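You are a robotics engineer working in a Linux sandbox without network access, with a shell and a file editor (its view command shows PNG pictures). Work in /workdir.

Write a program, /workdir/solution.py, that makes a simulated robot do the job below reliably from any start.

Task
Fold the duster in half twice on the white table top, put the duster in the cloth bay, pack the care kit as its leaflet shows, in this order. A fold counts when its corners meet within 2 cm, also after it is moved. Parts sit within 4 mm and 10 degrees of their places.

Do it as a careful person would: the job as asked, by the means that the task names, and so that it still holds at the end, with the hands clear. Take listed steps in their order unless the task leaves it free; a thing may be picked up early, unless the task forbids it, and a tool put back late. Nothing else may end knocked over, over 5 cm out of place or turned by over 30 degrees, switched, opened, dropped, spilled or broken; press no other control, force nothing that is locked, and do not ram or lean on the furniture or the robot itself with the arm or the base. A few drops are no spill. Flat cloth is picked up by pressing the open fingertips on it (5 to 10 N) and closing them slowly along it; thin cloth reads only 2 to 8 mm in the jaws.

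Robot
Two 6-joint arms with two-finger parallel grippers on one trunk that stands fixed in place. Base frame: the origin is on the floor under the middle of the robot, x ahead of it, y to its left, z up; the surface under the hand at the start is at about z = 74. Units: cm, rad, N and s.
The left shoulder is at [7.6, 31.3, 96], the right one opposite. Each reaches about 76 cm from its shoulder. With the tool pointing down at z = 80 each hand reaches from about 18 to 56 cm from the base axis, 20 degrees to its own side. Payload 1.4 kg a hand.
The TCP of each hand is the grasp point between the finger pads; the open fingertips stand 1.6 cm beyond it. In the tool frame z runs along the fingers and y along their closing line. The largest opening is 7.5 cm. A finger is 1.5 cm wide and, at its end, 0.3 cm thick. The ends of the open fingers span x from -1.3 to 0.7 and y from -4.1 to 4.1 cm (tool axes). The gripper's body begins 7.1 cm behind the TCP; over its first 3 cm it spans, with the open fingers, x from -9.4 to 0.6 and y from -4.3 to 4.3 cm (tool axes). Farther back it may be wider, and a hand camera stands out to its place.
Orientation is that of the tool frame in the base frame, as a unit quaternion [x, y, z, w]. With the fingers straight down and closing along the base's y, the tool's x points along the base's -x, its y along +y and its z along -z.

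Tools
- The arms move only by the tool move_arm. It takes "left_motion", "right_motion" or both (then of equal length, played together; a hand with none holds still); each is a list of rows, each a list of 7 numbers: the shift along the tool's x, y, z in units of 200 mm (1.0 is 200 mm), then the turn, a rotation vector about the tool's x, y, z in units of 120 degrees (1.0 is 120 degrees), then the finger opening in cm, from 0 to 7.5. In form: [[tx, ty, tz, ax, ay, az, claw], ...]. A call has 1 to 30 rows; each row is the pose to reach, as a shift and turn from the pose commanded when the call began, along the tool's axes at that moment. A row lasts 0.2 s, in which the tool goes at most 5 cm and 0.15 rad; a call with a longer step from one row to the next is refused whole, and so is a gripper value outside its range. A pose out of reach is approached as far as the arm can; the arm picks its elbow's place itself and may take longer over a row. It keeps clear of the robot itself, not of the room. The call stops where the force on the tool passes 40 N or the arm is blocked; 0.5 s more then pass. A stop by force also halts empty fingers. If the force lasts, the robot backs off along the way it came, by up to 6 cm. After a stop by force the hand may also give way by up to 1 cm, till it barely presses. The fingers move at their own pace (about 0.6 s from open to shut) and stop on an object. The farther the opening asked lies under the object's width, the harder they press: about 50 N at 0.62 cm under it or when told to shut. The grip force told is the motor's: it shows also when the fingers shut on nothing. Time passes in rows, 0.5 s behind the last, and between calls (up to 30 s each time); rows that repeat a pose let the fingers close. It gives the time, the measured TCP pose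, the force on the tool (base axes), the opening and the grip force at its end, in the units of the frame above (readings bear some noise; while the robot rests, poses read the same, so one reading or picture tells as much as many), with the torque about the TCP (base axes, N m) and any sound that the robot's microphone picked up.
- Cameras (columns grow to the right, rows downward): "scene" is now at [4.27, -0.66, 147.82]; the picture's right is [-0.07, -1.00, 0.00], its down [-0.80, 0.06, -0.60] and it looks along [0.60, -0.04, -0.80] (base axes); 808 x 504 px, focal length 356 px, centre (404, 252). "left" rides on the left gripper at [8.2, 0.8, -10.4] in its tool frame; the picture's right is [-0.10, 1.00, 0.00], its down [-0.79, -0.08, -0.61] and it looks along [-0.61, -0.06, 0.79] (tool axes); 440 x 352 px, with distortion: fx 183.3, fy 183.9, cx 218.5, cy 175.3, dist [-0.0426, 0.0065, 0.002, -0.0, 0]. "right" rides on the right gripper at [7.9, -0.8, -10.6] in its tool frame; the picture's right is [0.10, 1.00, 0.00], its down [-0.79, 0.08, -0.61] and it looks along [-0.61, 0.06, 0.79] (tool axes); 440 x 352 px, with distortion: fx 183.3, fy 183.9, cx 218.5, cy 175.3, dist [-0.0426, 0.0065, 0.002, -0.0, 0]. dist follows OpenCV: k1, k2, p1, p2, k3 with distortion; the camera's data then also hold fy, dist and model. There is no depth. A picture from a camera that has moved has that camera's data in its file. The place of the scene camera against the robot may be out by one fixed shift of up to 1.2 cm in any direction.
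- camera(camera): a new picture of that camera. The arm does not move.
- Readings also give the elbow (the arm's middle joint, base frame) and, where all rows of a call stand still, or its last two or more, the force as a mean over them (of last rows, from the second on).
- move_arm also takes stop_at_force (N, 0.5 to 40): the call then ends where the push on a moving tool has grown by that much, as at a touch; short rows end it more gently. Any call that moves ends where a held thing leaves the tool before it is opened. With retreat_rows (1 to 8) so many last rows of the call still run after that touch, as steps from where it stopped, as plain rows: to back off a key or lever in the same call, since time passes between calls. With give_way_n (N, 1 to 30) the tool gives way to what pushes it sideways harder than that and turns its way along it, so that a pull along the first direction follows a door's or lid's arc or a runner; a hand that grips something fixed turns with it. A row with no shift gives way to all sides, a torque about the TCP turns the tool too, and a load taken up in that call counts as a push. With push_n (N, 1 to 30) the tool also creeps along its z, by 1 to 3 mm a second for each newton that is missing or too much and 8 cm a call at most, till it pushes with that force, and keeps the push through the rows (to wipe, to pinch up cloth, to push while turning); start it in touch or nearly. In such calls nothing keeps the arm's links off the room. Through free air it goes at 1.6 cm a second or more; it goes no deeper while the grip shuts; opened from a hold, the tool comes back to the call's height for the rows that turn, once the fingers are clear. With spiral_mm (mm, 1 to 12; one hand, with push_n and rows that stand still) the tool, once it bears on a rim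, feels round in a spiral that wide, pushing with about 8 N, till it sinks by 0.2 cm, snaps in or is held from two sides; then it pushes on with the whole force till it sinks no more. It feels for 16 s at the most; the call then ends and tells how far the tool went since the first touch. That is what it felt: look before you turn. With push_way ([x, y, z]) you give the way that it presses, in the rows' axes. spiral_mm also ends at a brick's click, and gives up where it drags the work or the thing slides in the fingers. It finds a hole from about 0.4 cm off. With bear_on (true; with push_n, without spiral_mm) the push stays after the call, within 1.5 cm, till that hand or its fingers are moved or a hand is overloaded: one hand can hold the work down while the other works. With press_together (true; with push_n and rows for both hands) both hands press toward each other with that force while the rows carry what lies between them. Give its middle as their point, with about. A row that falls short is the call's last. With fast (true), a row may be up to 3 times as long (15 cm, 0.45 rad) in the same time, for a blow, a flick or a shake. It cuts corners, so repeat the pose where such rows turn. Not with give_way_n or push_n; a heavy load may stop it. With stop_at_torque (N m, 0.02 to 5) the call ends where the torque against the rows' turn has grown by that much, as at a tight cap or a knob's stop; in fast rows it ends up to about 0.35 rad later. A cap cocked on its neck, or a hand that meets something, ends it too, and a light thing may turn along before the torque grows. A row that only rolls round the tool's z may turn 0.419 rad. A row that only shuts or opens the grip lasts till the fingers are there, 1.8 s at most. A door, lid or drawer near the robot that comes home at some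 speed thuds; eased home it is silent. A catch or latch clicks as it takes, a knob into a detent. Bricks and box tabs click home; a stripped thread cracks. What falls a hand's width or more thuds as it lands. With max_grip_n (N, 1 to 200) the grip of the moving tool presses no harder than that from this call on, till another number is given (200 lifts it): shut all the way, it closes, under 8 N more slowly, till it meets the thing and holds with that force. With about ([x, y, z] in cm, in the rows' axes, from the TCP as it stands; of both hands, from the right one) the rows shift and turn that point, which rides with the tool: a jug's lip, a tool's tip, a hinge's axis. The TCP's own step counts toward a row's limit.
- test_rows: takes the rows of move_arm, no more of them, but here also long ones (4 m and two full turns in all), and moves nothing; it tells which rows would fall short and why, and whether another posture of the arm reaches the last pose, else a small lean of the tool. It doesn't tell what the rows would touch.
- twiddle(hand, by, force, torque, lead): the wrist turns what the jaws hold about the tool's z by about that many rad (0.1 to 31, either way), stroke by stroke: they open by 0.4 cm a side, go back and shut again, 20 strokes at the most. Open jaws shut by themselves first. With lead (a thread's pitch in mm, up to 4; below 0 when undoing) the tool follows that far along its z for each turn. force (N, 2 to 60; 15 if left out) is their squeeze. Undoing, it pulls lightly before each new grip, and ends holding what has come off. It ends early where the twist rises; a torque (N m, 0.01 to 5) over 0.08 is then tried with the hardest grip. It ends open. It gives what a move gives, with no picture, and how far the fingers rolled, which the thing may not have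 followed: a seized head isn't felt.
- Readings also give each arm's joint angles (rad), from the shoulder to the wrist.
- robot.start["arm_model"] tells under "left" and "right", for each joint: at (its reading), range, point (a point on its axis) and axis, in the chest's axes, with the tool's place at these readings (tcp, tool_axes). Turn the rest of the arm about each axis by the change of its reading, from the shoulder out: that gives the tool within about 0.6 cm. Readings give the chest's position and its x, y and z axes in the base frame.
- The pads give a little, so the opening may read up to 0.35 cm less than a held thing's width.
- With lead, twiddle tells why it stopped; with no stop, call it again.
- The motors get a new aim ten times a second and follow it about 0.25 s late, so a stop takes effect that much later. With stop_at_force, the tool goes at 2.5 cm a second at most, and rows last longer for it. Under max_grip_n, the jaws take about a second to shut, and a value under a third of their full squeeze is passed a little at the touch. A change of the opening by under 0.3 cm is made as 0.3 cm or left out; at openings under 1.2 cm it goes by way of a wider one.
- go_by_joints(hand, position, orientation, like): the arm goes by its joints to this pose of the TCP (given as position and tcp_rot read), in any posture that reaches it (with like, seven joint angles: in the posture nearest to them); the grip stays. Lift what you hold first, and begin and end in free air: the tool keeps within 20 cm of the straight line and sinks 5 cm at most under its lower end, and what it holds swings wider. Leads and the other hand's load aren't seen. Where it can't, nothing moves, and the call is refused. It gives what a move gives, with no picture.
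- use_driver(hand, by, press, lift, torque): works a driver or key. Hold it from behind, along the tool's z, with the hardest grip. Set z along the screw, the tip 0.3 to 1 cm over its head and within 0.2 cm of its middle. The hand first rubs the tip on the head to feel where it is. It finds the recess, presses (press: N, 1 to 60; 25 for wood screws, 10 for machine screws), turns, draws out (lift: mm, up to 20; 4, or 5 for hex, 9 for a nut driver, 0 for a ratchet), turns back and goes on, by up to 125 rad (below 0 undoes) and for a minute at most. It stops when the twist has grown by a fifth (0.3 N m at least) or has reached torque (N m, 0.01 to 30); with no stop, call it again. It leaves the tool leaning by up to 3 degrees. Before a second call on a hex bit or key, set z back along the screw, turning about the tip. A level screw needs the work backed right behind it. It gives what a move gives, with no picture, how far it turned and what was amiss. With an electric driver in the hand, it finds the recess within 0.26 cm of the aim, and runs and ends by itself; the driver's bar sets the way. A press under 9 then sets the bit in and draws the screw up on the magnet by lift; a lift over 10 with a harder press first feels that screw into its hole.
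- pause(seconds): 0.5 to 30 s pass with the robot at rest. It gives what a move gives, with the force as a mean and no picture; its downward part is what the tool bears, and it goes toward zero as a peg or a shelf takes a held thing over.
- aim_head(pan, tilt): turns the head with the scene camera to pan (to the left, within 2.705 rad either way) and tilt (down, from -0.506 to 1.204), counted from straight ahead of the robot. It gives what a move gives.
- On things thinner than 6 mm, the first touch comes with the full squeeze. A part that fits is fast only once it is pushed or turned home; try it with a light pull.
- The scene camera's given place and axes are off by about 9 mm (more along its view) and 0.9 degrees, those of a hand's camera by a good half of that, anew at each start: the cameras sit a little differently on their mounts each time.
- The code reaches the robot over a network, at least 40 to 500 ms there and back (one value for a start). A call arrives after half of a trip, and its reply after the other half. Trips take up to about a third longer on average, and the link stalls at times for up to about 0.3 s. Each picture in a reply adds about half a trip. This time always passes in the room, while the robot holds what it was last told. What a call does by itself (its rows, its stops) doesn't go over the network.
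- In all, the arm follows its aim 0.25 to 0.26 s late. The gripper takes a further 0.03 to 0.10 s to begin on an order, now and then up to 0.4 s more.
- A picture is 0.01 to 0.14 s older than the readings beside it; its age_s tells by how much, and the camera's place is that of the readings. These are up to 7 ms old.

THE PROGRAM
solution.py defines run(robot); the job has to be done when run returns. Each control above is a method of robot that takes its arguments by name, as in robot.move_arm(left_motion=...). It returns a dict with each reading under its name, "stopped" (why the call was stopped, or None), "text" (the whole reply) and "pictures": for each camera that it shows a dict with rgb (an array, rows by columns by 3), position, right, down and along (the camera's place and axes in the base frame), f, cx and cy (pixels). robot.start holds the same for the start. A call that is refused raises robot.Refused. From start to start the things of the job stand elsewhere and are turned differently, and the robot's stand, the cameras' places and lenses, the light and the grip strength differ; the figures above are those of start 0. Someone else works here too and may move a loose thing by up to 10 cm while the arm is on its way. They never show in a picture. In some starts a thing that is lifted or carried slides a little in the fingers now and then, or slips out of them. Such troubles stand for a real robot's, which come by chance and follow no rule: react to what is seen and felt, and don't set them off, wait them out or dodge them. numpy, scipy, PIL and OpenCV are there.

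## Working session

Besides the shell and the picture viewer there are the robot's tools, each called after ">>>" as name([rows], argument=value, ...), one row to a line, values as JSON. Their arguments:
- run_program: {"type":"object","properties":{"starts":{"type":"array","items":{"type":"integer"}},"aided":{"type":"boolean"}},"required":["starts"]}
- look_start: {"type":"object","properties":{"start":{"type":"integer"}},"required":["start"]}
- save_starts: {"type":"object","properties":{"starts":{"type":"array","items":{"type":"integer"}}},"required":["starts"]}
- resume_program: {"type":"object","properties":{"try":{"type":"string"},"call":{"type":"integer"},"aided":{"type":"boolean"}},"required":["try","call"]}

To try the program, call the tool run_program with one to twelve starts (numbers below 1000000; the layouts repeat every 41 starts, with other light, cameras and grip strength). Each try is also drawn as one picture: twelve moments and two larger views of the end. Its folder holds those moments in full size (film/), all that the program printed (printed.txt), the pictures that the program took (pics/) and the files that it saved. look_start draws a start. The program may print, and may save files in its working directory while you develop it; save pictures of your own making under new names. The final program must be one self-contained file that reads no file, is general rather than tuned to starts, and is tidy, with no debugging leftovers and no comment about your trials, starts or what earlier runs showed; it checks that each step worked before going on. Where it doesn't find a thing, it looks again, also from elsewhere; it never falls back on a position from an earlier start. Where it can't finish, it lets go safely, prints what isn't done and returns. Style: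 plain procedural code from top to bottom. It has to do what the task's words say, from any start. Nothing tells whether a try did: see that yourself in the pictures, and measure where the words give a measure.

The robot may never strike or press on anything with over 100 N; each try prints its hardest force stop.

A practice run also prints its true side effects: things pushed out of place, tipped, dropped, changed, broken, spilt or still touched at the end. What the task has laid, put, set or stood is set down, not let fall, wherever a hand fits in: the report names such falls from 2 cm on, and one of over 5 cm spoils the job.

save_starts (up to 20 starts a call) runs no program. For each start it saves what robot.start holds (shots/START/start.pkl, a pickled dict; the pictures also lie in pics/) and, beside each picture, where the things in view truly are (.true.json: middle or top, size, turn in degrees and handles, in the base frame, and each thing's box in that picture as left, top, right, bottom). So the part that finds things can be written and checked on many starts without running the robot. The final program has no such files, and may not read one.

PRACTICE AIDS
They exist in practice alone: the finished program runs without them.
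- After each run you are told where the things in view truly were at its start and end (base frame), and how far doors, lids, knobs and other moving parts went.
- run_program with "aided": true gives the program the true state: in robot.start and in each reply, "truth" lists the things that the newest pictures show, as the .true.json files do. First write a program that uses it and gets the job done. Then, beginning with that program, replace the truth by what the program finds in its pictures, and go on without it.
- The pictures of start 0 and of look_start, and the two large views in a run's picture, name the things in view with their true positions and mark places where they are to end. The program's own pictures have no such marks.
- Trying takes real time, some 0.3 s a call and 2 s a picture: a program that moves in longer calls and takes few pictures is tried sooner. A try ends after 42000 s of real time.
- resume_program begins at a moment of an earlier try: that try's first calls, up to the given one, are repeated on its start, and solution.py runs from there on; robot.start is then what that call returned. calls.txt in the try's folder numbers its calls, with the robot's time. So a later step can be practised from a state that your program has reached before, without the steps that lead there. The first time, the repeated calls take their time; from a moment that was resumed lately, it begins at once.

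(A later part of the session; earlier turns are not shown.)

```bash
cd /workdir/dev; wc -l *.py; cat a_core.py
```

```text
   381 a_core.py
   155 b_cal.py
   304 c_see.py
    37 cl0.py
   193 cl1.py
   151 cl2.py
   152 core0.py
   268 core1.py
    11 crop.py
   665 d_parts.py
    32 dbg0.py
    39 dbg1.py
    44 dbg2.py
    40 dbg3.py
     7 dz.py
    37 e1.py
    18 e10.py
    18 e11.py
    14 e2.py
     8 e3.py
     7 e4.py
    27 e5.py
    21 e6.py
    31 e7.py
    18 e8.py
    29 e9.py
   431 e_cloth.py
   317 e_cloth_old.py
   512 e_cloth_v2.py
    48 f1.py
    57 f2.py
     9 g0.py
    31 g1.py
    23 g2.py
    19 g3.py
     7 g4.py
    45 g5.py
   133 h0.py
    12 h1.py
     8 h2.py
     6 h3.py
     5 h4.py
    65 i0.py
    29 k1.py
    16 k10.py
    26 k11.py
    23 k12.py
    75 k2.py
    17 k3.py
    15 k4.py
    30 k5.py
    36 k6.py
    43 k7.py
    30 k8.py
    49 k9.py
    11 m16.py
    16 mm.py
    15 multi.py
    20 p1.py
    44 p2.py
    19 p3.py
     9 p4.py
    12 p5.py
    20 p6.py
    28 p7.py
    12 p8.py
    19 show.py
    19 t2.py
    70 t3.py
    39 t4.py
    20 t5.py
    42 t6.py
    23 t7.py
    20 t8.py
    13 t9.py
     5 t_ik.py
    21 tops.py
    37 vis0.py
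     9 zoom.py
  5367 total
"""Folds the duster twice, puts it in the cloth bay and packs the care kit."""
import math
import re

import cv2
import numpy as np
from scipy.optimize import linear_sum_assignment
from scipy.spatial import cKDTree
from scipy.spatial.transform import Rotation

# Lengths are in cm and angles in rad. Poses are (position, axes) in the base frame, corrected by the calibration.
TABLE_Z = 74.0
OPEN = 7.5
UP = np.array([0.0, 0.0, 1.0])
SIDE = {"left": 1.0, "right": -1.0}
TIP = np.array([0.0, 0.0, 1.6])
FINGERS_DOWN = np.diag([-1.0, 1.0, -1.0])

# The arms' build: a yaw joint on a column, three pitch joints, a side joint and a roll joint.
# The columns stand on a plate, given by its front left top corner.
BASE = {"left": np.array([6.0, 30.0, 96.0]), "right": np.array([6.0, -30.0, 96.0])}
PLATE = np.array([16.3, 46.0, 86.0])
WRIST_IN_TOOL = np.array([-4.4, 0.0, -16.64])
UPPER, FORE, WRIST_LINK, SHOULDER_OUT, FORE_BEND = 26.4, 25.22, 7.39, 2.0, 0.2404
LOW = np.array([-2.58, -1.53, 0.55, -1.535, -1.535, -2.059])
HIGH = np.array([2.58, 2.05, 3.054, 1.535, 1.535, 2.059])

S = {}


class Failed(Exception):
    """A step could not be done."""


# ---------------------------------------------------------------- geometry

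def rot(v):
    return cv2.Rodrigues(np.array(v, float))[0]


def rotvec(m):
    return Rotation.from_matrix(m).as_rotvec()


def norm(v):
    return float(np.linalg.norm(v))


def unit(v):
    v = np.asarray(v, float)
    return v / (np.linalg.norm(v, axis=-1, keepdims=True) + 1e-12)


def wrap(angle, period=2 * math.pi):
    return (angle + period / 2) % period - period / 2


def at(xy, z):
    return np.array([xy[0], xy[1], z], float)


def heading(angle):
    return np.array([math.cos(angle), math.sin(angle)])


def angle_of(v):
    return math.atan2(v[1], v[0])


def left_of(v):
    return np.array([-v[1], v[0]])


def chain(a, b):
    return a[0] + a[1] @ b[0], a[1] @ b[1]


def inverse(a):
    return -a[1].T @ a[0], a[1].T


def raised(pose, height):
    return pose[0] + UP * height, pose[1]


def turned(pose, angle):
    return pose[0], pose[1] @ rot([0, 0, angle])


def nudged(pose, change):
    return pose[0] + change[:3], rot(change[3:6]) @ pose[1]


def robust_fit(errors, x, spread, scales):
    """Finds the x near zero (within about spread) that makes most of the errors small; scales narrow down."""
    x, spread = np.array(x, float), np.asarray(spread, float)
    for scale in scales:
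        error = errors(x)
        slope = np.stack([(errors(x + 1e-5 * step) - error) / 1e-5 for step in np.eye(len(x))], 1)
        change = np.zeros(len(x))
        for _ in range(6):
            weighted = slope.T / (scale ** 2 + (error + slope @ change) ** 2)
            change = -np.linalg.solve(weighted @ slope + np.diag(spread ** -2), weighted @ error + x / spread ** 2)
        x += change
    return x


# ---------------------------------------------------------------- the arms' kinematics

def tool(yaw=0.0, pitch=0.0, roll=0.0):
    """Fingers down, then leaning towards the heading yaw by pitch; they close across that heading."""
    return rot([0, 0, yaw]) @ rot([0, -pitch, 0]) @ rot([roll, 0, 0]) @ FINGERS_DOWN


def bearing(hand, p):
    return angle_of(np.asarray(p, float)[:2] - BASE[hand][:2])


def wrist_axes(angles):
    return rot([0, angles[0] - math.pi, 0]) @ rot([angles[1], 0, 0]) @ FINGERS_DOWN @ rot([0, 0, angles[2]])


def wrist_angles(hand, p, R):
    local = rot([0, 0, -bearing(hand, p + R @ WRIST_IN_TOOL)]) @ R
    z = local[:, 2]
    link = unit([z[0], 0, z[2]])
    x = np.array([link[2], 0, -link[0]])
    return np.array([math.atan2(link[0], link[2]) % (2 * math.pi), math.asin(np.clip(z[1], -1, 1)),
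                     math.atan2(np.cross(x, local[:, 0]) @ z, x @ local[:, 0])])


def wrist_pose(hand, p, angles):
    local = wrist_axes(angles)
    across = -(local @ WRIST_IN_TOOL)[1] / max(norm((p - BASE[hand])[:2]), 1e-6)
    return rot([0, 0, bearing(hand, p) - math.asin(np.clip(across, -1, 1))]) @ local


def joints_for(hand, p, R):
    w = p + R @ WRIST_IN_TOOL - BASE[hand]
    aim, side, roll = wrist_angles(hand, p, R)
    out = norm(w[:2]) - WRIST_LINK * math.sin(aim) - SHOULDER_OUT
    high = w[2] - WRIST_LINK * math.cos(aim)
    bend = math.acos(np.clip((out ** 2 + high ** 2 - UPPER ** 2 - FORE ** 2) / (2 * UPPER * FORE), -1, 1))
    shoulder = math.atan2(out, high) - math.atan2(FORE * math.sin(bend), UPPER + FORE * math.cos(bend))
    elbow = bend + FORE_BEND
    return np.array([angle_of(w), shoulder, elbow, wrap(aim - shoulder - elbow), side, roll])


def pose_for(hand, q):
    links = ((UPPER, q[1]), (FORE, q[1] + q[2] - FORE_BEND), (WRIST_LINK, q[1] + q[2] + q[3]))
    wrist = [SHOULDER_OUT + sum(size * math.sin(a) for size, a in links), 0,
             sum(size * math.cos(a) for size, a in links)]
    turn = rot([0, 0, q[0]])
    R = turn @ wrist_axes([q[1] + q[2] + q[3], q[4], q[5]])
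    return BASE[hand] + turn @ wrist - R @ WRIST_IN_TOOL, R


def true_pose(hand, read):
    """Where the tool really is when the motors read this pose."""
    fix = S["fix"][hand]
    return chain(chain(fix["base"], pose_for(hand, joints_for(hand, *read) + fix["joints"])), fix["tool"])


def motor_joints(hand, p, R):
    fix = S["fix"][hand]
    return joints_for(hand, *chain(chain(inverse(fix["base"]), (p, R)), inverse(fix["tool"]))) - fix["joints"]


def margin(hand, p, R):
    """How far the nearest joint is from its limit at this pose; below zero it is out of reach."""
    q = motor_joints(hand, p, R)
    return float(min((q - LOW).min(), (HIGH - q).min()))


# ---------------------------------------------------------------- moving

def note(reply):
    S["last"] = reply
    for hand in SIDE:
        S["read"][hand] = (np.array(reply[hand + "_position"], float),
                           Rotation.from_quat(reply[hand + "_tcp_rot"]).as_matrix())
        S["pose"][hand] = true_pose(hand, S["read"][hand])
    return reply


def resync(*hands):
    """Takes the pose that a hand has reached as the one commanded."""
    for hand in hands:
        S["sent"][hand], S["aim"][hand] = S["read"][hand], S["pose"][hand]


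def gap(hand):
    return S["last"][hand + "_finger_gap"]


def row_of(step, opening):
    return [float(v) for v in (*step[0] / 20, *rotvec(step[1]) / math.radians(120), opening)]


def play(frames, **options):
    """Runs rows given as {hand: (position, axes, opening)}; tells whether all of them ran in full."""
    for first in range(0, len(frames), 30):
        chunk = frames[first:first + 30]
        motions, sent = {}, {}
        for hand in chunk[0]:
            motions[hand + "_motion"] = []
            for p, R, opening in (frame[hand] for frame in chunk):
                sent[hand] = pose_for(hand, motor_joints(hand, p, R))
                motions[hand + "_motion"].append(row_of(chain(inverse(S["sent"][hand]), sent[hand]), opening))
        reply = note(S["robot"].move_arm(**motions, **options))
        whole = not reply["stopped"] and "hand out of reach" not in reply["text"]
        for hand, (p, R, opening) in chunk[-1].items():
            S["grip"][hand], S["sent"][hand], S["aim"][hand] = opening, sent[hand], (p, R)
            if not whole or "push_n" in options or norm(p - S["pose"][hand][0]) > 6:
                resync(hand)
        if not whole:
            print("   PLAY", reply["stopped"], [l for l in reply["text"].split("\n") if "out of reach" in l])  # DEV
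            return False
    return True


def rows_through(frames, step=4.6):
    """Fills in rows between frames so that no hand passes the limits of a row."""
    last = {hand: S["aim"][hand] for hand in frames[0]}
    rows = []
    for frame in frames:
        turns = {hand: rotvec(last[hand][1].T @ frame[hand][1]) for hand in frame}
        count = max(1, *(math.ceil(max(norm(frame[hand][0] - last[hand][0]) / step, norm(turns[hand]) / 0.135))
                         for hand in frame))
        for share in np.arange(1, count + 1) / count:
            rows.append({hand: (last[hand][0] + (p - last[hand][0]) * share,
                                last[hand][1] @ rot(turns[hand] * share), opening)
                         for hand, (p, _, opening) in frame.items()})
        last = {hand: frame[hand][:2] for hand in frame}
    return rows


def reachable_pose(hand, p, angles):
    """The pose with these wrist angles, the fingers leaning outwards as much as the reach needs."""
    for lean in np.arange(0, 1.5, 0.02):
        R = wrist_pose(hand, p, angles - [lean, 0, 0])
        if margin(hand, p, R) > 0.02:
            return R
    return wrist_pose(hand, p, angles)


def frames_along(ways, step=4.0):
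    """Frames that take each hand through its list of (position, axes); the hands pass their way points together."""
    last = {hand: (S["aim"][hand][0], wrist_angles(hand, *S["aim"][hand])) for hand in ways}
    frames = []
    for goals in zip(*ways.values()):
        goals = {hand: (p, wrist_angles(hand, p, R)) for hand, (p, R) in zip(ways, goals)}
        count = max(1, *(math.ceil(max(norm(p - last[hand][0]) / step, np.abs(a - last[hand][1]).max() / 0.115))
                         for hand, (p, a) in goals.items()))
        for share in np.arange(1, count + 1) / count:
            frame = {}
            for hand, (p, angles) in goals.items():
                p0, angles0 = last[hand]
                between = p0 + (p - p0) * share
                frame[hand] = (between, reachable_pose(hand, between, angles0 + (angles - angles0) * share),
                               S["grip"][hand])
            frames.append(frame)
        last = goals
    return frames


def travel(ways, step=4.0, **options):
    return play(rows_through(frames_along(ways, step)), **options)


def accepted(hand, poses):
    """Asks the robot whether the hand could take the last two of these poses without meeting the robot itself."""
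    steps = (chain(inverse(S["sent"][hand]), pose_for(hand, motor_joints(hand, *pose))) for pose in poses)
    text = S["robot"].test_rows(**{hand + "_motion": [row_of(step, S["grip"][hand]) for step in steps]})["text"]
    short = re.search(r"fall short: row ([\d, ]+)", text)
    return not short or max(int(row) for row in re.findall(r"\d+", short.group(1))) < len(poses) - 1


def has_room(hand, pose, spare=0.7):
    """Whether the hand keeps clear of the robot's own body at this pose, with some room to spare."""
    p, R = pose
    return p[0] > 30 or accepted(hand, [(p + [10, 0, 8], R), (p + [0, 0, 3], R), (p - [spare, 0, 0], R)])


def with_room(hand, pose):
    """The same pose, moved as far ahead as it takes to clear the robot's own body."""
    return next(moved for moved in ((pose[0] + [ahead, 0, 0], pose[1]) for ahead in range(0, 32, 2))
                if has_room(hand, moved))


def straight(hand, p, R=None, step=3.0, rest=0, **options):
    """Moves in a straight line without changing the lean for the sake of reach."""
    frame = {hand: (np.asarray(p, float), S["aim"][hand][1] if R is None else R, S["grip"][hand])}
    return play(rows_through([frame], step) + [frame] * rest, **options)


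def set_grip(hands, openings, **options):
    return play([{hand: (*S["aim"][hand], opening) for hand in hands} for opening in openings], **options)


def park(*hands):
    """Lifts the hands and takes them to the sides, out of the scene camera's way."""
    ways = {}
    for hand in hands:
        p, R = S["aim"][hand]
        rest = (np.array([22.0, 52.0 * SIDE[hand], 100.0]), tool(0.9 * SIDE[hand], 0.1))
        if norm(p - rest[0]) > 3:
            up = with_room(hand, (at(p, max(p[2], 94.0)), R))
            ways[hand] = [up, (np.array([max(up[0][0], 30.0), up[0][1], up[0][2]]), R) if abs(p[1]) < 44 else up, rest]
    if ways and not travel(ways):
        for hand, way in ways.items():
            travel({hand: [(S["aim"][hand][0] + [6, 0, 3], S["aim"][hand][1]), way[-1]]})


# ---------------------------------------------------------------- cameras

def camera_of(shot):
    axes = np.array([shot["right"], shot["down"], shot["along"]], float).T
    return {"pose": (np.array(shot["position"], float), Rotation.from_matrix(axes).as_matrix()),
            "f": np.array([shot["f"], shot.get("fy", shot["f"])], float),
            "c": np.array([shot["cx"], shot["cy"]], float),
            "dist": np.array(shot.get("dist", np.zeros(5)), float), "rgb": np.asarray(shot["rgb"], np.uint8)}


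def raw_picture(name):
    reply = S["robot"].camera(camera=name)
    S["truth"] = {t["name"]: t for t in reply.get("truth", [])}  # DEV
    return dict(camera_of(reply["pictures"][name]), name=name, gap=gap(name) if name in SIDE else None)


def calibrated(cam):
    """The same picture with the camera's true pose; of a hand's camera also with the tool's pose at that moment."""
    fix = S["fix"][cam["name"]]
    if cam["name"] == "scene":
        return dict(cam, pose=nudged(cam["pose"], fix))
    held_at = true_pose(cam["name"], chain(cam["pose"], inverse(fix["told mount"])))
    return dict(cam, pose=chain(held_at, fix["mount"]), tool=held_at)


def picture(name):
    return calibrated(raw_picture(name))


def distort(xy, k):
    x, y = xy[..., 0], xy[..., 1]
    r2 = np.minimum(x * x + y * y, 3.5)
    radial = 1 + r2 * (k[0] + r2 * (k[1] + r2 * k[4]))
    return np.stack([x * radial + 2 * k[2] * x * y + k[3] * (r2 + 2 * x * x),
                     y * radial + k[2] * (r2 + 2 * y * y) + 2 * k[3] * x * y], -1)


def project(cam, points):
    q = (np.asarray(points, float) - cam["pose"][0]) @ cam["pose"][1]
    return distort(q[..., :2] / np.maximum(q[..., 2:], 0.01), cam["dist"]) * cam["f"] + cam["c"]


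def sights(cam, pixels):
    """The unit rays through these pixels in the camera's own axes."""
    seen = (np.asarray(pixels, float) - cam["c"]) / cam["f"]
    xy = seen.copy()
    for _ in range(8):
        xy += seen - distort(xy, cam["dist"])
    return unit(np.concatenate([xy, np.ones_like(xy[..., :1])], -1))


def on_plane(cam, pixels, z):
    p, R = cam["pose"]
    rays = sights(cam, pixels) @ R.T
    return p + rays * ((z - p[2]) / np.minimum(rays[..., 2], -1e-3))[..., None]


def sample(image, pixels, outside=None):
    """The image's values at these pixels; beyond its border outside, or else the border's."""
    pixels = np.clip(pixels, -1e4, 1e4).astype(np.float32)
    flat = pixels.reshape(-1, 2)
    padded = np.zeros((-(-len(flat) // 256) * 256, 2), np.float32)
    padded[:len(flat)] = flat
    border = cv2.BORDER_REPLICATE if outside is None else cv2.BORDER_CONSTANT
    values = cv2.remap(image, padded.reshape(-1, 256, 2), None, cv2.INTER_LINEAR, borderMode=border,
                       borderValue=[outside or 0] * 4)
    return values.reshape(-1, *image.shape[2:])[:len(flat)].reshape(pixels.shape[:-1] + image.shape[2:])
```

```bash
cd /workdir/dev; cat e_cloth.py; cat i0.py
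```

```text
# ---------------------------------------------------------------- seeing the duster

CLOTH = 28.5
CLOTH_Z = TABLE_Z + 0.15
SPACING = 0.25


def cloth_mask(view):
    """Which pixels show the orange duster."""
    view = leaving_out(view, [placed(PARTS[name]["edges"][0], pose) for name, pose in S["parts"].items()])
    red, yellow, _ = np.moveaxis(cv2.GaussianBlur(view["tones"], (0, 0), 0.6), -1, 0)
    core = cv2.morphologyEx(np.uint8((red > 0.27) & (red < 0.72) & (yellow > 0.52)), cv2.MORPH_OPEN, np.ones((2, 2)))
    return cv2.dilate(core, np.ones((5, 5))) * (red + yellow > 0.55) * view["free"]


def cloth_outline(view, middle, reach, z=CLOTH_Z):
    """The duster's outline on the level z within reach of middle, anticlockwise in even steps; or None."""
    steps = np.arange(-reach, reach, 0.125)
    places = np.stack(np.broadcast_arrays(middle[0] + steps, middle[1] + steps[:, None], z), -1)
    on_table = (np.abs(places[..., :2] - S["table"]) < TABLE_HALF + 2).all(-1)
    covered = sample(np.float32(cloth_mask(view)), project(view, places), 0) * on_table
    contours = cv2.findContours(np.uint8(cv2.GaussianBlur(covered, (0, 0), 1.0) > 0.45), cv2.RETR_EXTERNAL,
                                cv2.CHAIN_APPROX_NONE)[0]
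    largest = max(contours, key=cv2.contourArea, default=None)
    if largest is None or cv2.contourArea(largest) < 12 * 64:
        return None
    points = places[largest[:, 0, 1], largest[:, 0, 0], :2]
    points = points if cv2.contourArea(largest, oriented=True) > 0 else points[::-1]
    points = sum(np.roll(points, shift, 0) for shift in (-1, 0, 1)) / 3
    way = np.append(0, np.cumsum(np.linalg.norm(np.diff(points, axis=0), axis=1)))
    return np.stack([np.interp(np.arange(0, way[-1], SPACING), way, column) for column in points.T], 1)


def area_of(outline):
    return cv2.contourArea(np.float32(outline))


def see_cloth(tag=""):
    """The duster's outline from the head; if it does not show there, from the hands that are free."""
    view = look("scene")
    outline = cloth_outline(view, S["zone"] + [14, 0], 45)
    top(tag, view, outline)  # DEV
    for hand in SIDE:
        if outline is None and not any(map(has_cloth, SIDE)):
            views = overviews(at(S["zone"] + [8, 20 * SIDE[hand]], TABLE_Z), hand)
            outlines = [cloth_outline(view, S["zone"] + [14, 0], 45) for view in views]
            outline = max((one for one in outlines if one is not None), key=area_of, default=None)
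    if outline is None:
        raise Failed("the duster is not to be found")
    return outline


def corner_at(outline, index):
    """The corner at this point of the outline: its tip, the way into the cloth, and a flaw below 1 if it is square."""
    lines, rough = [], 0.0
    for way in (1, -1):
        leg = outline[(index + way * np.arange(3, 19)) % len(outline)]
        _, sizes, axes = np.linalg.svd(leg - leg.mean(0), full_matrices=False)
        lines.append((leg.mean(0), axes[0] * np.sign(axes[0] @ (leg[-1] - leg[0]))))
        rough = max(rough, sizes[1] / 4)
    (a, along_a), (b, along_b) = lines
    angle = wrap(angle_of(along_b) - angle_of(along_a))
    tip, inward = outline[index], heading(angle_of(along_a) + angle % (2 * math.pi) / 2)
    if not 0.6 < angle < 2.5:
        return {"tip": tip, "inward": inward, "flaw": 9.0}
    crossing = a + along_a * np.linalg.solve(np.column_stack([along_a, -along_b]), b - a)[0]
    flaw = norm([(angle - math.pi / 2) / 0.5, rough / 0.25, max(0.0, norm(crossing - tip) - 0.2) / 0.9])
    return {"tip": (tip + crossing) / 2 if flaw < 1 else tip, "inward": inward, "flaw": flaw}


def corners_of(outline):
    """The corners at all points where the outline sticks out."""
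    ahead, behind = np.roll(outline, -8, 0) - outline, outline - np.roll(outline, 8, 0)
    bend = np.arctan2(behind[:, 0] * ahead[:, 1] - behind[:, 1] * ahead[:, 0], (ahead * behind).sum(1))
    sharpest = np.max([np.roll(bend, shift) for shift in range(-7, 8)], 0)
    return [dict(corner_at(outline, i), index=i) for i in np.nonzero((bend == sharpest) & (bend > 0.6))[0]]


def hems_of(outline):
    """The straight stretches that begin at a square corner: their points anticlockwise, and which ends are square."""
    square, hems = [corner for corner in corners_of(outline) if corner["flaw"] < 1.3], []
    for corner in square:
        for way in (1, -1):
            leg, count = outline[(corner["index"] + way * np.arange(122)) % len(outline)], 0
            for k in range(40, len(leg), 2):
                chord = unit(leg[k] - leg[3])
                if np.abs((leg[3:k] - leg[3]) @ left_of(chord)).max() > 0.6 + 0.06 * k * SPACING or \
                        unit(leg[k] - leg[k - 8]) @ chord < 0.75:
                    break
                count = k
            if count:
                far = next((one for one in square if one is not corner and norm(one["tip"] - leg[count]) < 2.5), None)
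                hems.append({"points": leg[:count + 1][::way], "ends": (corner, far)[::way]})
    return hems


def corner_in(view, corner, reach, z=CLOTH_Z):
    """Fits a right angle to the duster in a close picture, within reach of this corner. Gives it, or None."""
    steps = np.arange(-reach - 6, reach + 6, 0.1)
    pixels = project(view, np.stack(np.broadcast_arrays(corner["tip"][0] + steps, corner["tip"][1] + steps[:, None], z), -1))
    free = sample(view["free"], pixels, 0)
    inside = cv2.GaussianBlur((2 * sample(np.float32(cloth_mask(view)), pixels, 0) - 1) * free, (0, 0), 2.0)
    shifts, best = grid((-reach, -reach), (reach, reach), 0.1), (0.55, None)
    lengths, depths = grid((0.8, -0.75), (4.4, 0.75), 0.3).T
    for turn in np.arange(-0.36, 0.37, 0.06):
        a, b = (heading(angle_of(corner["inward"]) + turn + side * math.pi / 4) for side in (1, -1))
        probes = np.vstack([np.outer(lengths, a) + np.outer(depths, b), np.outer(lengths, b) + np.outer(depths, a)])
        scores = (sample(inside, (shifts[:, None] + probes - steps[0]) / 0.1) * np.tile(np.sign(depths), 2)).mean(1)
        scores -= 0.02 * np.linalg.norm(shifts, axis=1) + 0.05 * abs(turn)
        if scores.max() > best[0]:
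            best = (scores.max(), dict(corner, tip=corner["tip"] + shifts[scores.argmax()], inward=unit(a + b)))
    found = best[1] or corner  # DEV
    keep(view, view["name"] + "_corner", [at(found["tip"] + 3 * k * heading(angle_of(found["inward"]) + s * math.pi / 4), z) for k in (0, 1) for s in (1, -1)])  # DEV
    print("corner", view["name"], "%.2f" % best[0], corner["tip"], found["tip"] - corner["tip"], "%.2f" % wrap(angle_of(found["inward"]) - angle_of(corner["inward"])), near_corner(found["tip"]))  # DEV
    return best[1]


def rectangle_of(outline):
    """The rectangle round an outline: its middle, the side's direction nearest to the left, the sizes along and across."""
    middle, sizes, angle = cv2.minAreaRect(np.float32(outline))
    along = heading(wrap(math.radians(angle) - math.pi / 2, math.pi / 2) + math.pi / 2)
    swapped = int(abs(along @ heading(math.radians(angle))) < 0.5)
    return np.array(middle), along, sizes[swapped], sizes[1 - swapped]


# ---------------------------------------------------------------- holding the duster

# A scoop has one fingertip on the table this far outside an edge and the other on the cloth this far inside.
OUTSIDE, DEPTH = 1.2, 4.0
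# The hands face each other over the edge that they hold, this far in from its corners.
FROM_CORNER, FACING_PITCH = 2.4, 0.2


class LostHold(Exception):
    """The duster is not in the fingers as it should be."""


def has_cloth(hand):
    return S["grip"][hand] == 0 and gap(hand) > 0.07


def tip_of(hand):
    return placed(TIP, S["pose"][hand])


def holding(hand, spot, height, R, towards=None):
    """The pose with the fingertips at this height over spot, leaning outwards as far as the reach needs."""
    tip = at(spot, TABLE_Z + height)
    axis = at(left_of(heading(bearing(hand, spot)) if towards is None else towards), 0)
    for lean in np.arange(0, 1.2, 0.04):
        leant = rot(-lean * axis) @ R
        if margin(hand, tip - leant @ TIP, leant) > 0.1:
            break
    return tip - leant @ TIP, leant


def pinching(hand, spot, yaws, pitch):
    """The first pose with both fingertips on spot, closing across one of yaws and clear of everything; or None."""
    things = obstacles(("duster",))
    for yaw in yaws:
        for lean in sorted(np.arange(-0.5, 0.75, 0.1), key=lambda lean: abs(lean - pitch - 0.01)):
            R = tool(yaw, lean)
            pose = (at(spot, TABLE_Z + 0.7 * abs(math.sin(lean))) - R @ TIP, R)
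            if min(margin(hand, *raised(pose, up)) for up in (0, 5)) > 0.08 and \
                    clearance(placed(hand_points(5.5), raised(pose, 0.3)), things) > 0.6 and has_room(hand, pose):
                return pose
    return None


def press(frames, force):
    """Runs the rows with the fingertips pressed on what lies under them."""
    down = np.mean([R.T @ -UP for _, R, _ in frames[0].values()], 0)
    return play(frames, push_n=force, push_way=[float(v) for v in unit(down)])


def pinch(poses, opening, inward=None, force=6):
    """Pinches up the cloth under these poses and lifts it a little. Where a hand has an inward direction, its finger
    on that side keeps its place. A pressed arm gives outwards, so it is drawn back by as much."""
    play(rows_through([{hand: (*raised(pose, up), opening) for hand, pose in poses.items()} for up in (3.0, 1.5, 0.6)], 3.0))
    down = {hand: tip_of(hand) - placed(TIP, pose) for hand, pose in poses.items()}  # DEV
    for waits, sag in ((5, 0.018), (1, 0.0), (1, 0.0)):
        opening = min(opening, max(map(gap, poses)))
        openings = [opening] * waits + list(np.arange(opening - 0.4, 0.5, -0.4)) + [0] * 2
        frames = [{} for _ in openings]
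        for hand in poses:
            p, R = S["aim"][hand]
            back, along = sag * (BASE[hand] - p)[:2], (inward or {}).get(hand, np.zeros(2))
            for k, now in enumerate(openings):
                shift = back * np.clip((k - 1) / 4, 0, 1) + along * (opening - now) / 2
                frames[k][hand] = (p + at(shift, -0.04 * (k + 1)), R, float(now))
        if press(frames, force):
            break
    S["grip"].update({hand: 0 for hand in poses})
    got = {hand: tip_of(hand) - placed(TIP, pose) for hand, pose in poses.items()}  # DEV
    play(rows_through([{hand: (*raised(S["aim"][hand], 4.0), 0) for hand in poses}] * 2, 2.0))
    resync(*poses)
    for hand in poses: print("   pinch", hand, placed(TIP, poses[hand])[:2], "down", down[hand], "got", got[hand], "gap", gap(hand), near_corner(tip_of(hand)[:2]))  # DEV


def hover(hand, pose, opening):
    """Takes the open hand to just over this pose."""
    S["grip"][hand] = opening
    if pose is None or not go_over(hand, raised(pose, 5.0)):
        raise LostHold


def carry_cloth(ways, step=3.0):
    """Takes the hands that hold the duster along their ways."""
    whole = travel(ways, step)
    if not whole and all(map(has_cloth, ways)):
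        travel({hand: way[-1:] for hand, way in ways.items()}, step)
    if not all(map(has_cloth, ways)):
        raise LostHold


def abreast(stations, span):
    """The ways of both hands, facing each other, through stations (x from the zone's near end, height)."""
    pitch = max(FACING_PITCH, 1.05 - 0.045 * span)
    return {hand: [holding(hand, S["zone"] + [x, side * span / 2], height, tool(-side * math.pi / 2, pitch), heading(0))
                   for x, height in stations] for hand, side in SIDE.items()}


def let_go(*hands):
    """Opens the fingers close over the table and lifts them off the cloth."""
    play([{hand: (*raised(S["aim"][hand], 0.05 * k), opening) for hand in hands}
          for k, opening in enumerate([0.6, 1.2, 1.8, 2.4, 3.0, 3.0], 1)])
    travel({hand: [raised(S["aim"][hand], 7.0)] for hand in hands}, step=2.5)


def withdraw():
    """Takes both hands up and apart, then out of the head's view."""
    travel({hand: [(S["aim"][hand][0] + [max(0.0, 28 - S["aim"][hand][0][0]), 8 * side, 7], S["aim"][hand][1])]
            for hand, side in SIDE.items() if abs(S["aim"][hand][0][1]) < 40} or {"left": [S["aim"]["left"]]})
    park("left", "right")


def lay_aside():
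    """After a mishap: lays down in the zone what a hand still holds, and takes the hands away."""
    resync(*SIDE)
    holders = [hand for hand in SIDE if has_cloth(hand)]
    if len(holders) == 2:
        travel(abreast([(2, 20), (20, 2)], max(13.0, norm(tip_of("left") - tip_of("right")) - 1)))
    for hand in SIDE:
        if hand not in holders:
            S["grip"][hand] = 3.0
            if S["aim"][hand][0][2] < 97 or abs(S["aim"][hand][0][1]) < 40:
                straight(hand, S["aim"][hand][0] + [0, 6 * SIDE[hand], 6])
            park(hand)
    if len(holders) == 1 and tip_of(holders[0])[2] > TABLE_Z + 5:
        travel({holders[0]: trailing_way(holders[0])})
    if holders:
        let_go(*holders)
    withdraw()


# ---------------------------------------------------------------- spreading the duster

def trailing_way(hand):
    """A way that lifts the duster off the table and draws it across the zone, so that its farthest corner trails."""
    side, here = SIDE[hand], tip_of(hand)[:2]
    first, last = S["zone"] + [7, -16 * side], S["zone"] + [14, 18 * side]
    way = [(here, 8), (0.6 * here + 0.4 * (S["zone"] + [12, 0]), 28), (first + [2, 6 * side], 39), (first, 39),
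           (0.9 * first + 0.1 * last, 34), (0.1 * first + 0.9 * last, 4), (last, 2)]
    return [holding(hand, spot, height, tool(-0.7 * side, 0.3)) for spot, height in way]


def laying(length, end):
    """Stations (way gone, height) that lay out cloth hanging by this length, down to the height end."""
    return [(0, length + 2), (1.5, length - 1.5), (5, length - 2.5), (length + 4 - end, end + 0.5), (length + 6 - end, end)]


def hem_holds(outline):
    """Ways to take a straight stretch near both its ends, as (merit, {hand: (spot, yaws)})."""
    holds = []
    for hem in hems_of(outline):
        ends = []
        for way, corner in zip((1, -1), hem["ends"]):
            leg, k = hem["points"][::way], round((FROM_CORNER if corner else 3.0) / SPACING)
            along = unit(leg[k + 14] - leg[k - 4])
            ends.append((leg[k] + left_of(along) * way * 2.8, angle_of(along) + np.array([0, 0.3, -0.3, 0.6, -0.6])))
        merit = 12 + sum(4 - 1.5 * corner["flaw"] for corner in hem["ends"] if corner)
        holds.append((merit + norm(ends[0][0] - ends[1][0]), dict(zip(SIDE, ends))))
    return holds


def end_holds(outline):
    """Ways to take two points that stick out, the farther apart, the squarer and the nearer the better."""
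    corners, middle, holds = corners_of(outline), outline.mean(0), []
    for pair in ((a, b) for a in corners for b in corners if norm(a["tip"] - b["tip"]) > 17):
        ends = []
        for corner, other in (pair, pair[::-1]):
            along = unit(other["tip"] - corner["tip"])
            inward = unit(corner["inward"] + 0.3 * along)
            ends.append((corner["tip"] + 2.7 * inward, [angle_of(inward + weight * along) for weight in (0.5, 2, 9)]))
        merit = min(norm(pair[0]["tip"] - pair[1]["tip"]), 30) - sum(
            4 * min(corner["flaw"], 1.5) + 0.3 * (corner["tip"] - middle)[0] for corner in pair)
        holds.append((merit, dict(zip(SIDE, ends))))
    return holds


def take_at(hand, pose):
    """Pinches up the duster at this pose, if the hand's camera still shows it there."""
    spot = placed(TIP, pose)[:2]
    for opening in (5.2, 6.0, 7.0):
        hover(hand, pose, opening) if opening < 6 else straight(hand, *raised(pose, 5.0))
        seen = cloth_outline(look(hand), spot, 9)
        if seen is None or cv2.pointPolygonTest(np.float32(seen), tuple(spot), True) < -2:
            break
        pinch({hand: pose}, opening)
        if has_cloth(hand):
            return
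        S["grip"][hand] = opening
    raise LostHold


def lift_between(x, length, span):
    """Lifts the duster by both hands till it hangs free at this distance from the zone's near end."""
    here = (tip_of("left") + tip_of("right"))[0] / 2 - S["zone"][0]
    carry_cloth(abreast([(0.7 * here + 0.3 * x, 14), (0.1 * here + 0.9 * x, length + 3), (x, length + 3)], span))


def lay_out():
    """Lifts the duster by both hands, draws it taut between them and lays it down going away from the robot."""
    span, length = max(norm(tip_of("left") - tip_of("right")) - 1, 13.0), CLOTH - 1
    lift_between(-2, length, span)
    while span - norm(tip_of("left") - tip_of("right")) < 1.2 and span < 40:
        span += 2.5
        carry_cloth(abreast([(-2, length + 3)], span))
    span = norm(tip_of("left") - tip_of("right"))
    print("taut at", round(span, 1), gap("left"), gap("right"), [near_corner(tip_of(h)[:2]) for h in SIDE], tr())  # DEV
    carry_cloth(abreast([(x - 2, height) for x, height in laying(length - 6 * (span > 31), 2.0)], span))
    let_go("left", "right")


def spread_more(outline, chance):
    """Takes the duster at two places and lays it out between them; chance varies the choice. Where no two places
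    are in reach, one hand draws it across the zone."""
    holds = [(merit + chance * S["dice"].normal(), hold) for merit, hold in hem_holds(outline) + end_holds(outline)]
    for merit, hold in sorted(holds, key=lambda entry: -entry[0]):
        between = hold["left"][0] - hold["right"][0]
        if norm(between) > 12.5 and unit(between)[1] > 0.5:
            pitch = max(FACING_PITCH, 1.05 - 0.045 * norm(between))
            poses = {hand: pinching(hand, *hold[hand], pitch) for hand in SIDE}
            if all(poses.values()):
                top("hold", pts=[hold[hand][0] for hand in SIDE], outline=outline); print("HOLD %.1f" % merit, len(hold["left"][1]))  # DEV
                for hand in SIDE:
                    take_at(hand, poses[hand])
                return lay_out()
    middle = outline.mean(0)
    for end in sorted(corners_of(outline), key=lambda end: chance * S["dice"].normal() - norm(end["tip"] - middle)):
        inward = unit(end["inward"] + unit(middle - end["tip"]))
        for hand in sorted(SIDE, key=lambda hand: norm(end["tip"] - BASE[hand][:2]) + 15 * SIDE[hand] * inward[1]):
            pose = pinching(hand, end["tip"] + 2.7 * inward, angle_of(inward) + np.array([0, 0.5, -0.5, math.pi, 1, -1]), 0.1)
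            if pose is not None:
                top("trail", pts=[placed(TIP, pose)[:2]], outline=outline)  # DEV
                take_at(hand, pose)
                carry_cloth({hand: trailing_way(hand)}, 3.5)
                return let_go(hand)
    raise Failed("the duster lies out of reach")


# ---------------------------------------------------------------- folding

def near_edge(outline):
    """The square corners, by hand, at both ends of a whole edge that faces the robot; or None."""
    for hem in hems_of(outline):
        if all(hem["ends"]) and max(corner["flaw"] for corner in hem["ends"]) < 1.1:
            between = hem["ends"][0]["tip"] - hem["ends"][1]["tip"]
            if CLOTH - 3.5 < norm(between) < CLOTH + 1.5 and unit(between)[1] > 0.65:
                return dict(zip(SIDE, hem["ends"]))
    return None


def scooping(hand, corner, pitch):
    """The pose for scooping up the edge that faces the robot next to this corner, and the way into the cloth."""
    along, inward = (heading(angle_of(corner["inward"]) + turn * SIDE[hand]) for turn in (-math.pi / 4, math.pi / 4))
    spot = corner["tip"] + along * FROM_CORNER + inward * (DEPTH - OUTSIDE) / 2
    return pinching(hand, spot, [angle_of(along)], pitch), inward


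def scoop_edge(corners, pitch, z=CLOTH_Z):
    """Both hands scoop up the edge between these corners; their cameras aim them."""
    for hand, corner in corners.items():
        hover(hand, scooping(hand, corner, pitch)[0], DEPTH + OUTSIDE)
    hands = list(SIDE)
    for _ in range(3):
        seen = {hand: corner_in(look(hand), corners[hand], 2.5, z) for hand in hands}
        plans = {hand: corner and scooping(hand, corner, pitch) for hand, corner in seen.items()}
        if not all(plan and plan[0] for plan in plans.values()):
            break
        pinch({hand: pose for hand, (pose, _) in plans.items()}, DEPTH + OUTSIDE,
              {hand: inward for hand, (_, inward) in plans.items()})
        hands = [hand for hand in SIDE if not has_cloth(hand)]
        if not hands:
            return
        play(rows_through([{hand: (*raised(plans[hand][0], 5.0), DEPTH + OUTSIDE) for hand in hands}] * 3))
    raise LostHold


# ---------------------------------------------------------------- the cloth's place

def choose_zone():
    """The middle of the near end of the patch of table on which the duster is spread."""
    x, y = S["table"]
    S["zone"] = np.array([max(25.0, x - 31), max(y + 1.5, -7.0)])


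def in_zone(spots, extra=0.0):
    x, y = (spots - S["zone"]).T
    return (x < 40 + extra) & (y < 25 + extra)


def note_duster(outline):
    (x, y), sizes, angle = cv2.minAreaRect(np.float32(outline))
    S["duster"] = ((np.array([x, y, TABLE_Z]), rot([0, 0, math.radians(angle)])), np.append(sizes, 4.4) / 2, False)


def clear_zone():
    """Stands the parts that are in the duster's way farther to the left."""
    for _ in range(16):
        check_parts()
        extra = {name: 5.0 if name == "bottle" else PARTS[name]["size"][0] / 2 - 1 for name in S["parts"]}
        names = [name for name, pose in S["parts"].items() if in_zone(pose[0][:2], extra[name])]
        names.sort(key=lambda name: (name != "bottle", norm(S["parts"][name][0][:2] - BASE["left"][:2])))
        if not any(shift_part("left", name, S["zone"] + [8, 40], lambda spots: ~in_zone(spots, extra[name] + 1.5))
                   for name in names):
            print("zone left with", names)  # DEV
            break
        park("left")

def release_rows(steps, out):
    """steps: (outwards, up, opening)"""
    start = {hand: S["aim"][hand] for hand in SIDE}
    play([{hand: (p + at(out * x, up), R, w) for hand, (p, R) in start.items()} for x, up, w in steps])


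def release_test(variant):
    span, length = CLOTH - 2 * FROM_CORNER, CLOTH - DEPTH + 1
    lift_between(-2, length, span)
    low = (0.8, 0.8, 0.6, 3.0, 0.8, 1.6)[variant]
    stations = [(x - 4, h) for x, h in laying(length, 3.0)]
    carry_cloth(abreast(stations + [(stations[-1][0] + 2, low)] * 2, span))
    out = heading(0)
    for hand in SIDE: keep(look(hand), hand + '_low')
    tips = {h: tip_of(h) for h in SIDE}
    print('LOW', variant, tips, [round(math.asin(S['aim'][h][1][0, 2]), 2) for h in SIDE], tr())
    ramp = [0.7, 1.4, 2.1, 2.8]
    if variant in (0, 3):
        release_rows([(0, 0, 3.6)] * 4, out); rest = 0
    elif variant in (1, 5):
        release_rows([(-w / 2, 0, w) for w in ramp + [2.8] * 2], out); rest = 7.0
    elif variant == 2:
        release_rows([(w / 2, 0, w) for w in ramp + [2.8] * 2], out); rest = 4.5
    else:
        release_rows([(0, 0, 3.6)] * 4, out); rest = 6.0
    for hand in SIDE: keep(look(hand), hand + '_open')
    print('OPEN', tr())
    w = S['grip']['left']
    if rest: release_rows([(x, 0, w) for x in np.arange(0.8, rest + 0.5, 0.8)], out)
    travel({hand: [raised(S["aim"][hand], 6.0)] for hand in SIDE}, 2.5)
    for hand in SIDE: keep(look(hand), hand + '_free')
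    C = np.array(tr()[0]); C[:, :2] += gauge()
    far = {h: C[np.linalg.norm(C[:, :2] - tips[h][:2] - [3, 2.4 * SIDE[h]], axis=1).argmin()] for h in SIDE}
    print('RELEASE', variant, 'corner-tip', [(far[h] - at(tips[h], 74)).round(1) for h in SIDE], dists(), tr()[1:])


def run(robot):
    begin(robot)
    survey_things(calibrate())
    choose_zone(); park('left', 'right'); print('zone', S['zone'], S['table'])
    S['dice'] = np.random.default_rng(0)
    try:
        note_duster(see_cloth('start'))
        clear_zone()
        t0, variant, steps = S['last']['time'], int(S['table'][0] * 2 + S['table'][1] * 2) % 6, 0
        while S['last']['time'] < t0 + 420:
            try:
                withdraw()
                outline = see_cloth('loop')
                note_duster(outline)
                edge = area_of(outline) > 450 and near_edge(outline)
                if edge and all(scooping(hand, corner, FACING_PITCH)[0] for hand, corner in edge.items()):
                    print('EDGE after', steps, [near_corner(c['tip']) for c in edge.values()])
                    if steps: mark('edge%d' % _N[0])
                    scoop_edge(edge, FACING_PITCH); steps = 0
                    variant = (variant + 1) % 6
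                    release_test(variant)
                else:
                    steps += 1
                    spread_more(outline, 0.7 * (steps - 1))
            except LostHold:
                print('LOST', gap('left'), gap('right')); lay_aside(); steps += 1
    except Failed as e:
        print('FAILED', e)
```

```bash
cd /workdir; grep -hE "RELEASE" runs/050_start*/log.txt | sed 's/array//g; s/corner-tip//' | awk '{$1=""; print}' | sort | cut -c1-170; for d in runs/050_start*; do echo -n "$d: "; grep -oE "EDGE after [0-9]+|HOLD|LOST|taut|RELEASE|FAILED" $d/log.txt | sed 's/EDGE after /E/; s/HOLD/h/; s/LOST/x/; s/taut/T/; s/RELEASE/R/' | tr '\n' ' '; echo; done
```

```text
 RELEASE 0 [([-2.3, 2.9, 1.4]), ([-2.5, -2.5, 0.3])] [29.7, 22.4, 28.2, 23.3, 36.9, 36.8] (0.87, 75.9)
 RELEASE 0 [([0.4, 1.8, 1.4]), ([ 1. , -0.9, 0.2])] [23.7, 26.5, 20.4, 27.5, 36.1, 33.5] (0.86, 75.7)
 RELEASE 1 [([-1.4, 2.3, 0.2]), ([ 4.3, -2.8, 1.9])] [28.6, 25.7, 29.4, 22.2, 37.1, 38.0] (0.86, 75.9)
 RELEASE 2 [([-2. , 3.1, 0.2]), ([-0.1, -2. , 0.6])] [22.3, 29.0, 17.2, 28.4, 35.8, 33.5] (0.81, 75.9)
 RELEASE 2 [([2.6, 2.9, 0.9]), ([-2. , -2.2, 0.2])] [29.3, 22.8, 29.4, 22.8, 37.2, 37.1] (0.88, 75.7)
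 RELEASE 2 [([2.9, 2.8, 1.4]), ([ 3.3, -2.1, 1.5])] [28.2, 28.6, 28.6, 29.4, 40.7, 40.5] (0.99, 75.7)
 RELEASE 3 [([-2.1, 1. , 3.8]), ([-1.3, -2.9, 0.1])] [20.1, 29.2, 21.4, 27.8, 35.6, 34.7] (0.82, 77.8)
 RELEASE 4 [([1. , 1.9, 1. ]), ([ 1.3, -2.4, 1. ])] [23.3, 28.3, 23.3, 29.4, 37.2, 37.0] (0.86, 75.7)
 RELEASE 4 [([1.4, 2.7, 1. ]), ([ 2.7, -1.9, 0.2])] [23.6, 28.1, 22.8, 28.6, 37.2, 36.1] (0.87, 75.6)
 RELEASE 5 [([-1.6, 2.3, 2.8]), ([-1.4, -1.6, 0.3])] [22.1, 27.3, 22.6, 28.2, 37.1, 34.0] (0.89, 76.8)
 RELEASE 5 [([-2.6, 2.5, 0.8]), ([-1.8, -3.1, 0.3])] [27.7, 15.9, 29.0, 19.8, 34.9, 31.9] (0.77, 76.7)
 RELEASE 5 [([2.6, 1.4, 1.7]), ([ 3.2, -1.7, 1.6])] [24.7, 28.5, 23.5, 27.0, 36.9, 36.6] (0.91, 75.7)
 RELEASE 5 [([4.3, 2.1, 0.4]), ([ 2.9, -2.4, 1.3])] [25.1, 25.3, 27.3, 28.0, 39.9, 34.6] (0.95, 75.5)
runs/050_start0: h T h x h x h x h x h x h x h T h x h x h T 
runs/050_start11: h x h x h x h T h T E8 R E0 R E0 R E0 R h T 
runs/050_start12: h T h x h x h x h x h x h T 
runs/050_start14: h T h x h x h x h x h x h x h x h x h x h T h T 
runs/050_start2: h T h T E2 R E0 R E0 R E0 x E1 x E2 x E3 x E4 x E5 x E6 x E7 x 
runs/050_start20: h x h T h x h T h T E7 R E0 x E1 x E2 x 
runs/050_start3: h x h x h x h x h x h x h x h x h x h x h x h x h x h x h T h T h T 
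runs/050_start4: h x h x h x h T h x h x h T h x h x 
runs/050_start5: h T h T h T E3 R h x h x h x h x h x h x h x h x h x h x h x h x h x h x 
runs/050_start6: h x h x h x h T h T h T h T E10 R E0 R E0 R 
runs/050_start8: h T h x h x h x h x h T h T h T 
runs/050_start9: h T h x h T E5 R h x h x h x h x h x h x h x h x 
```

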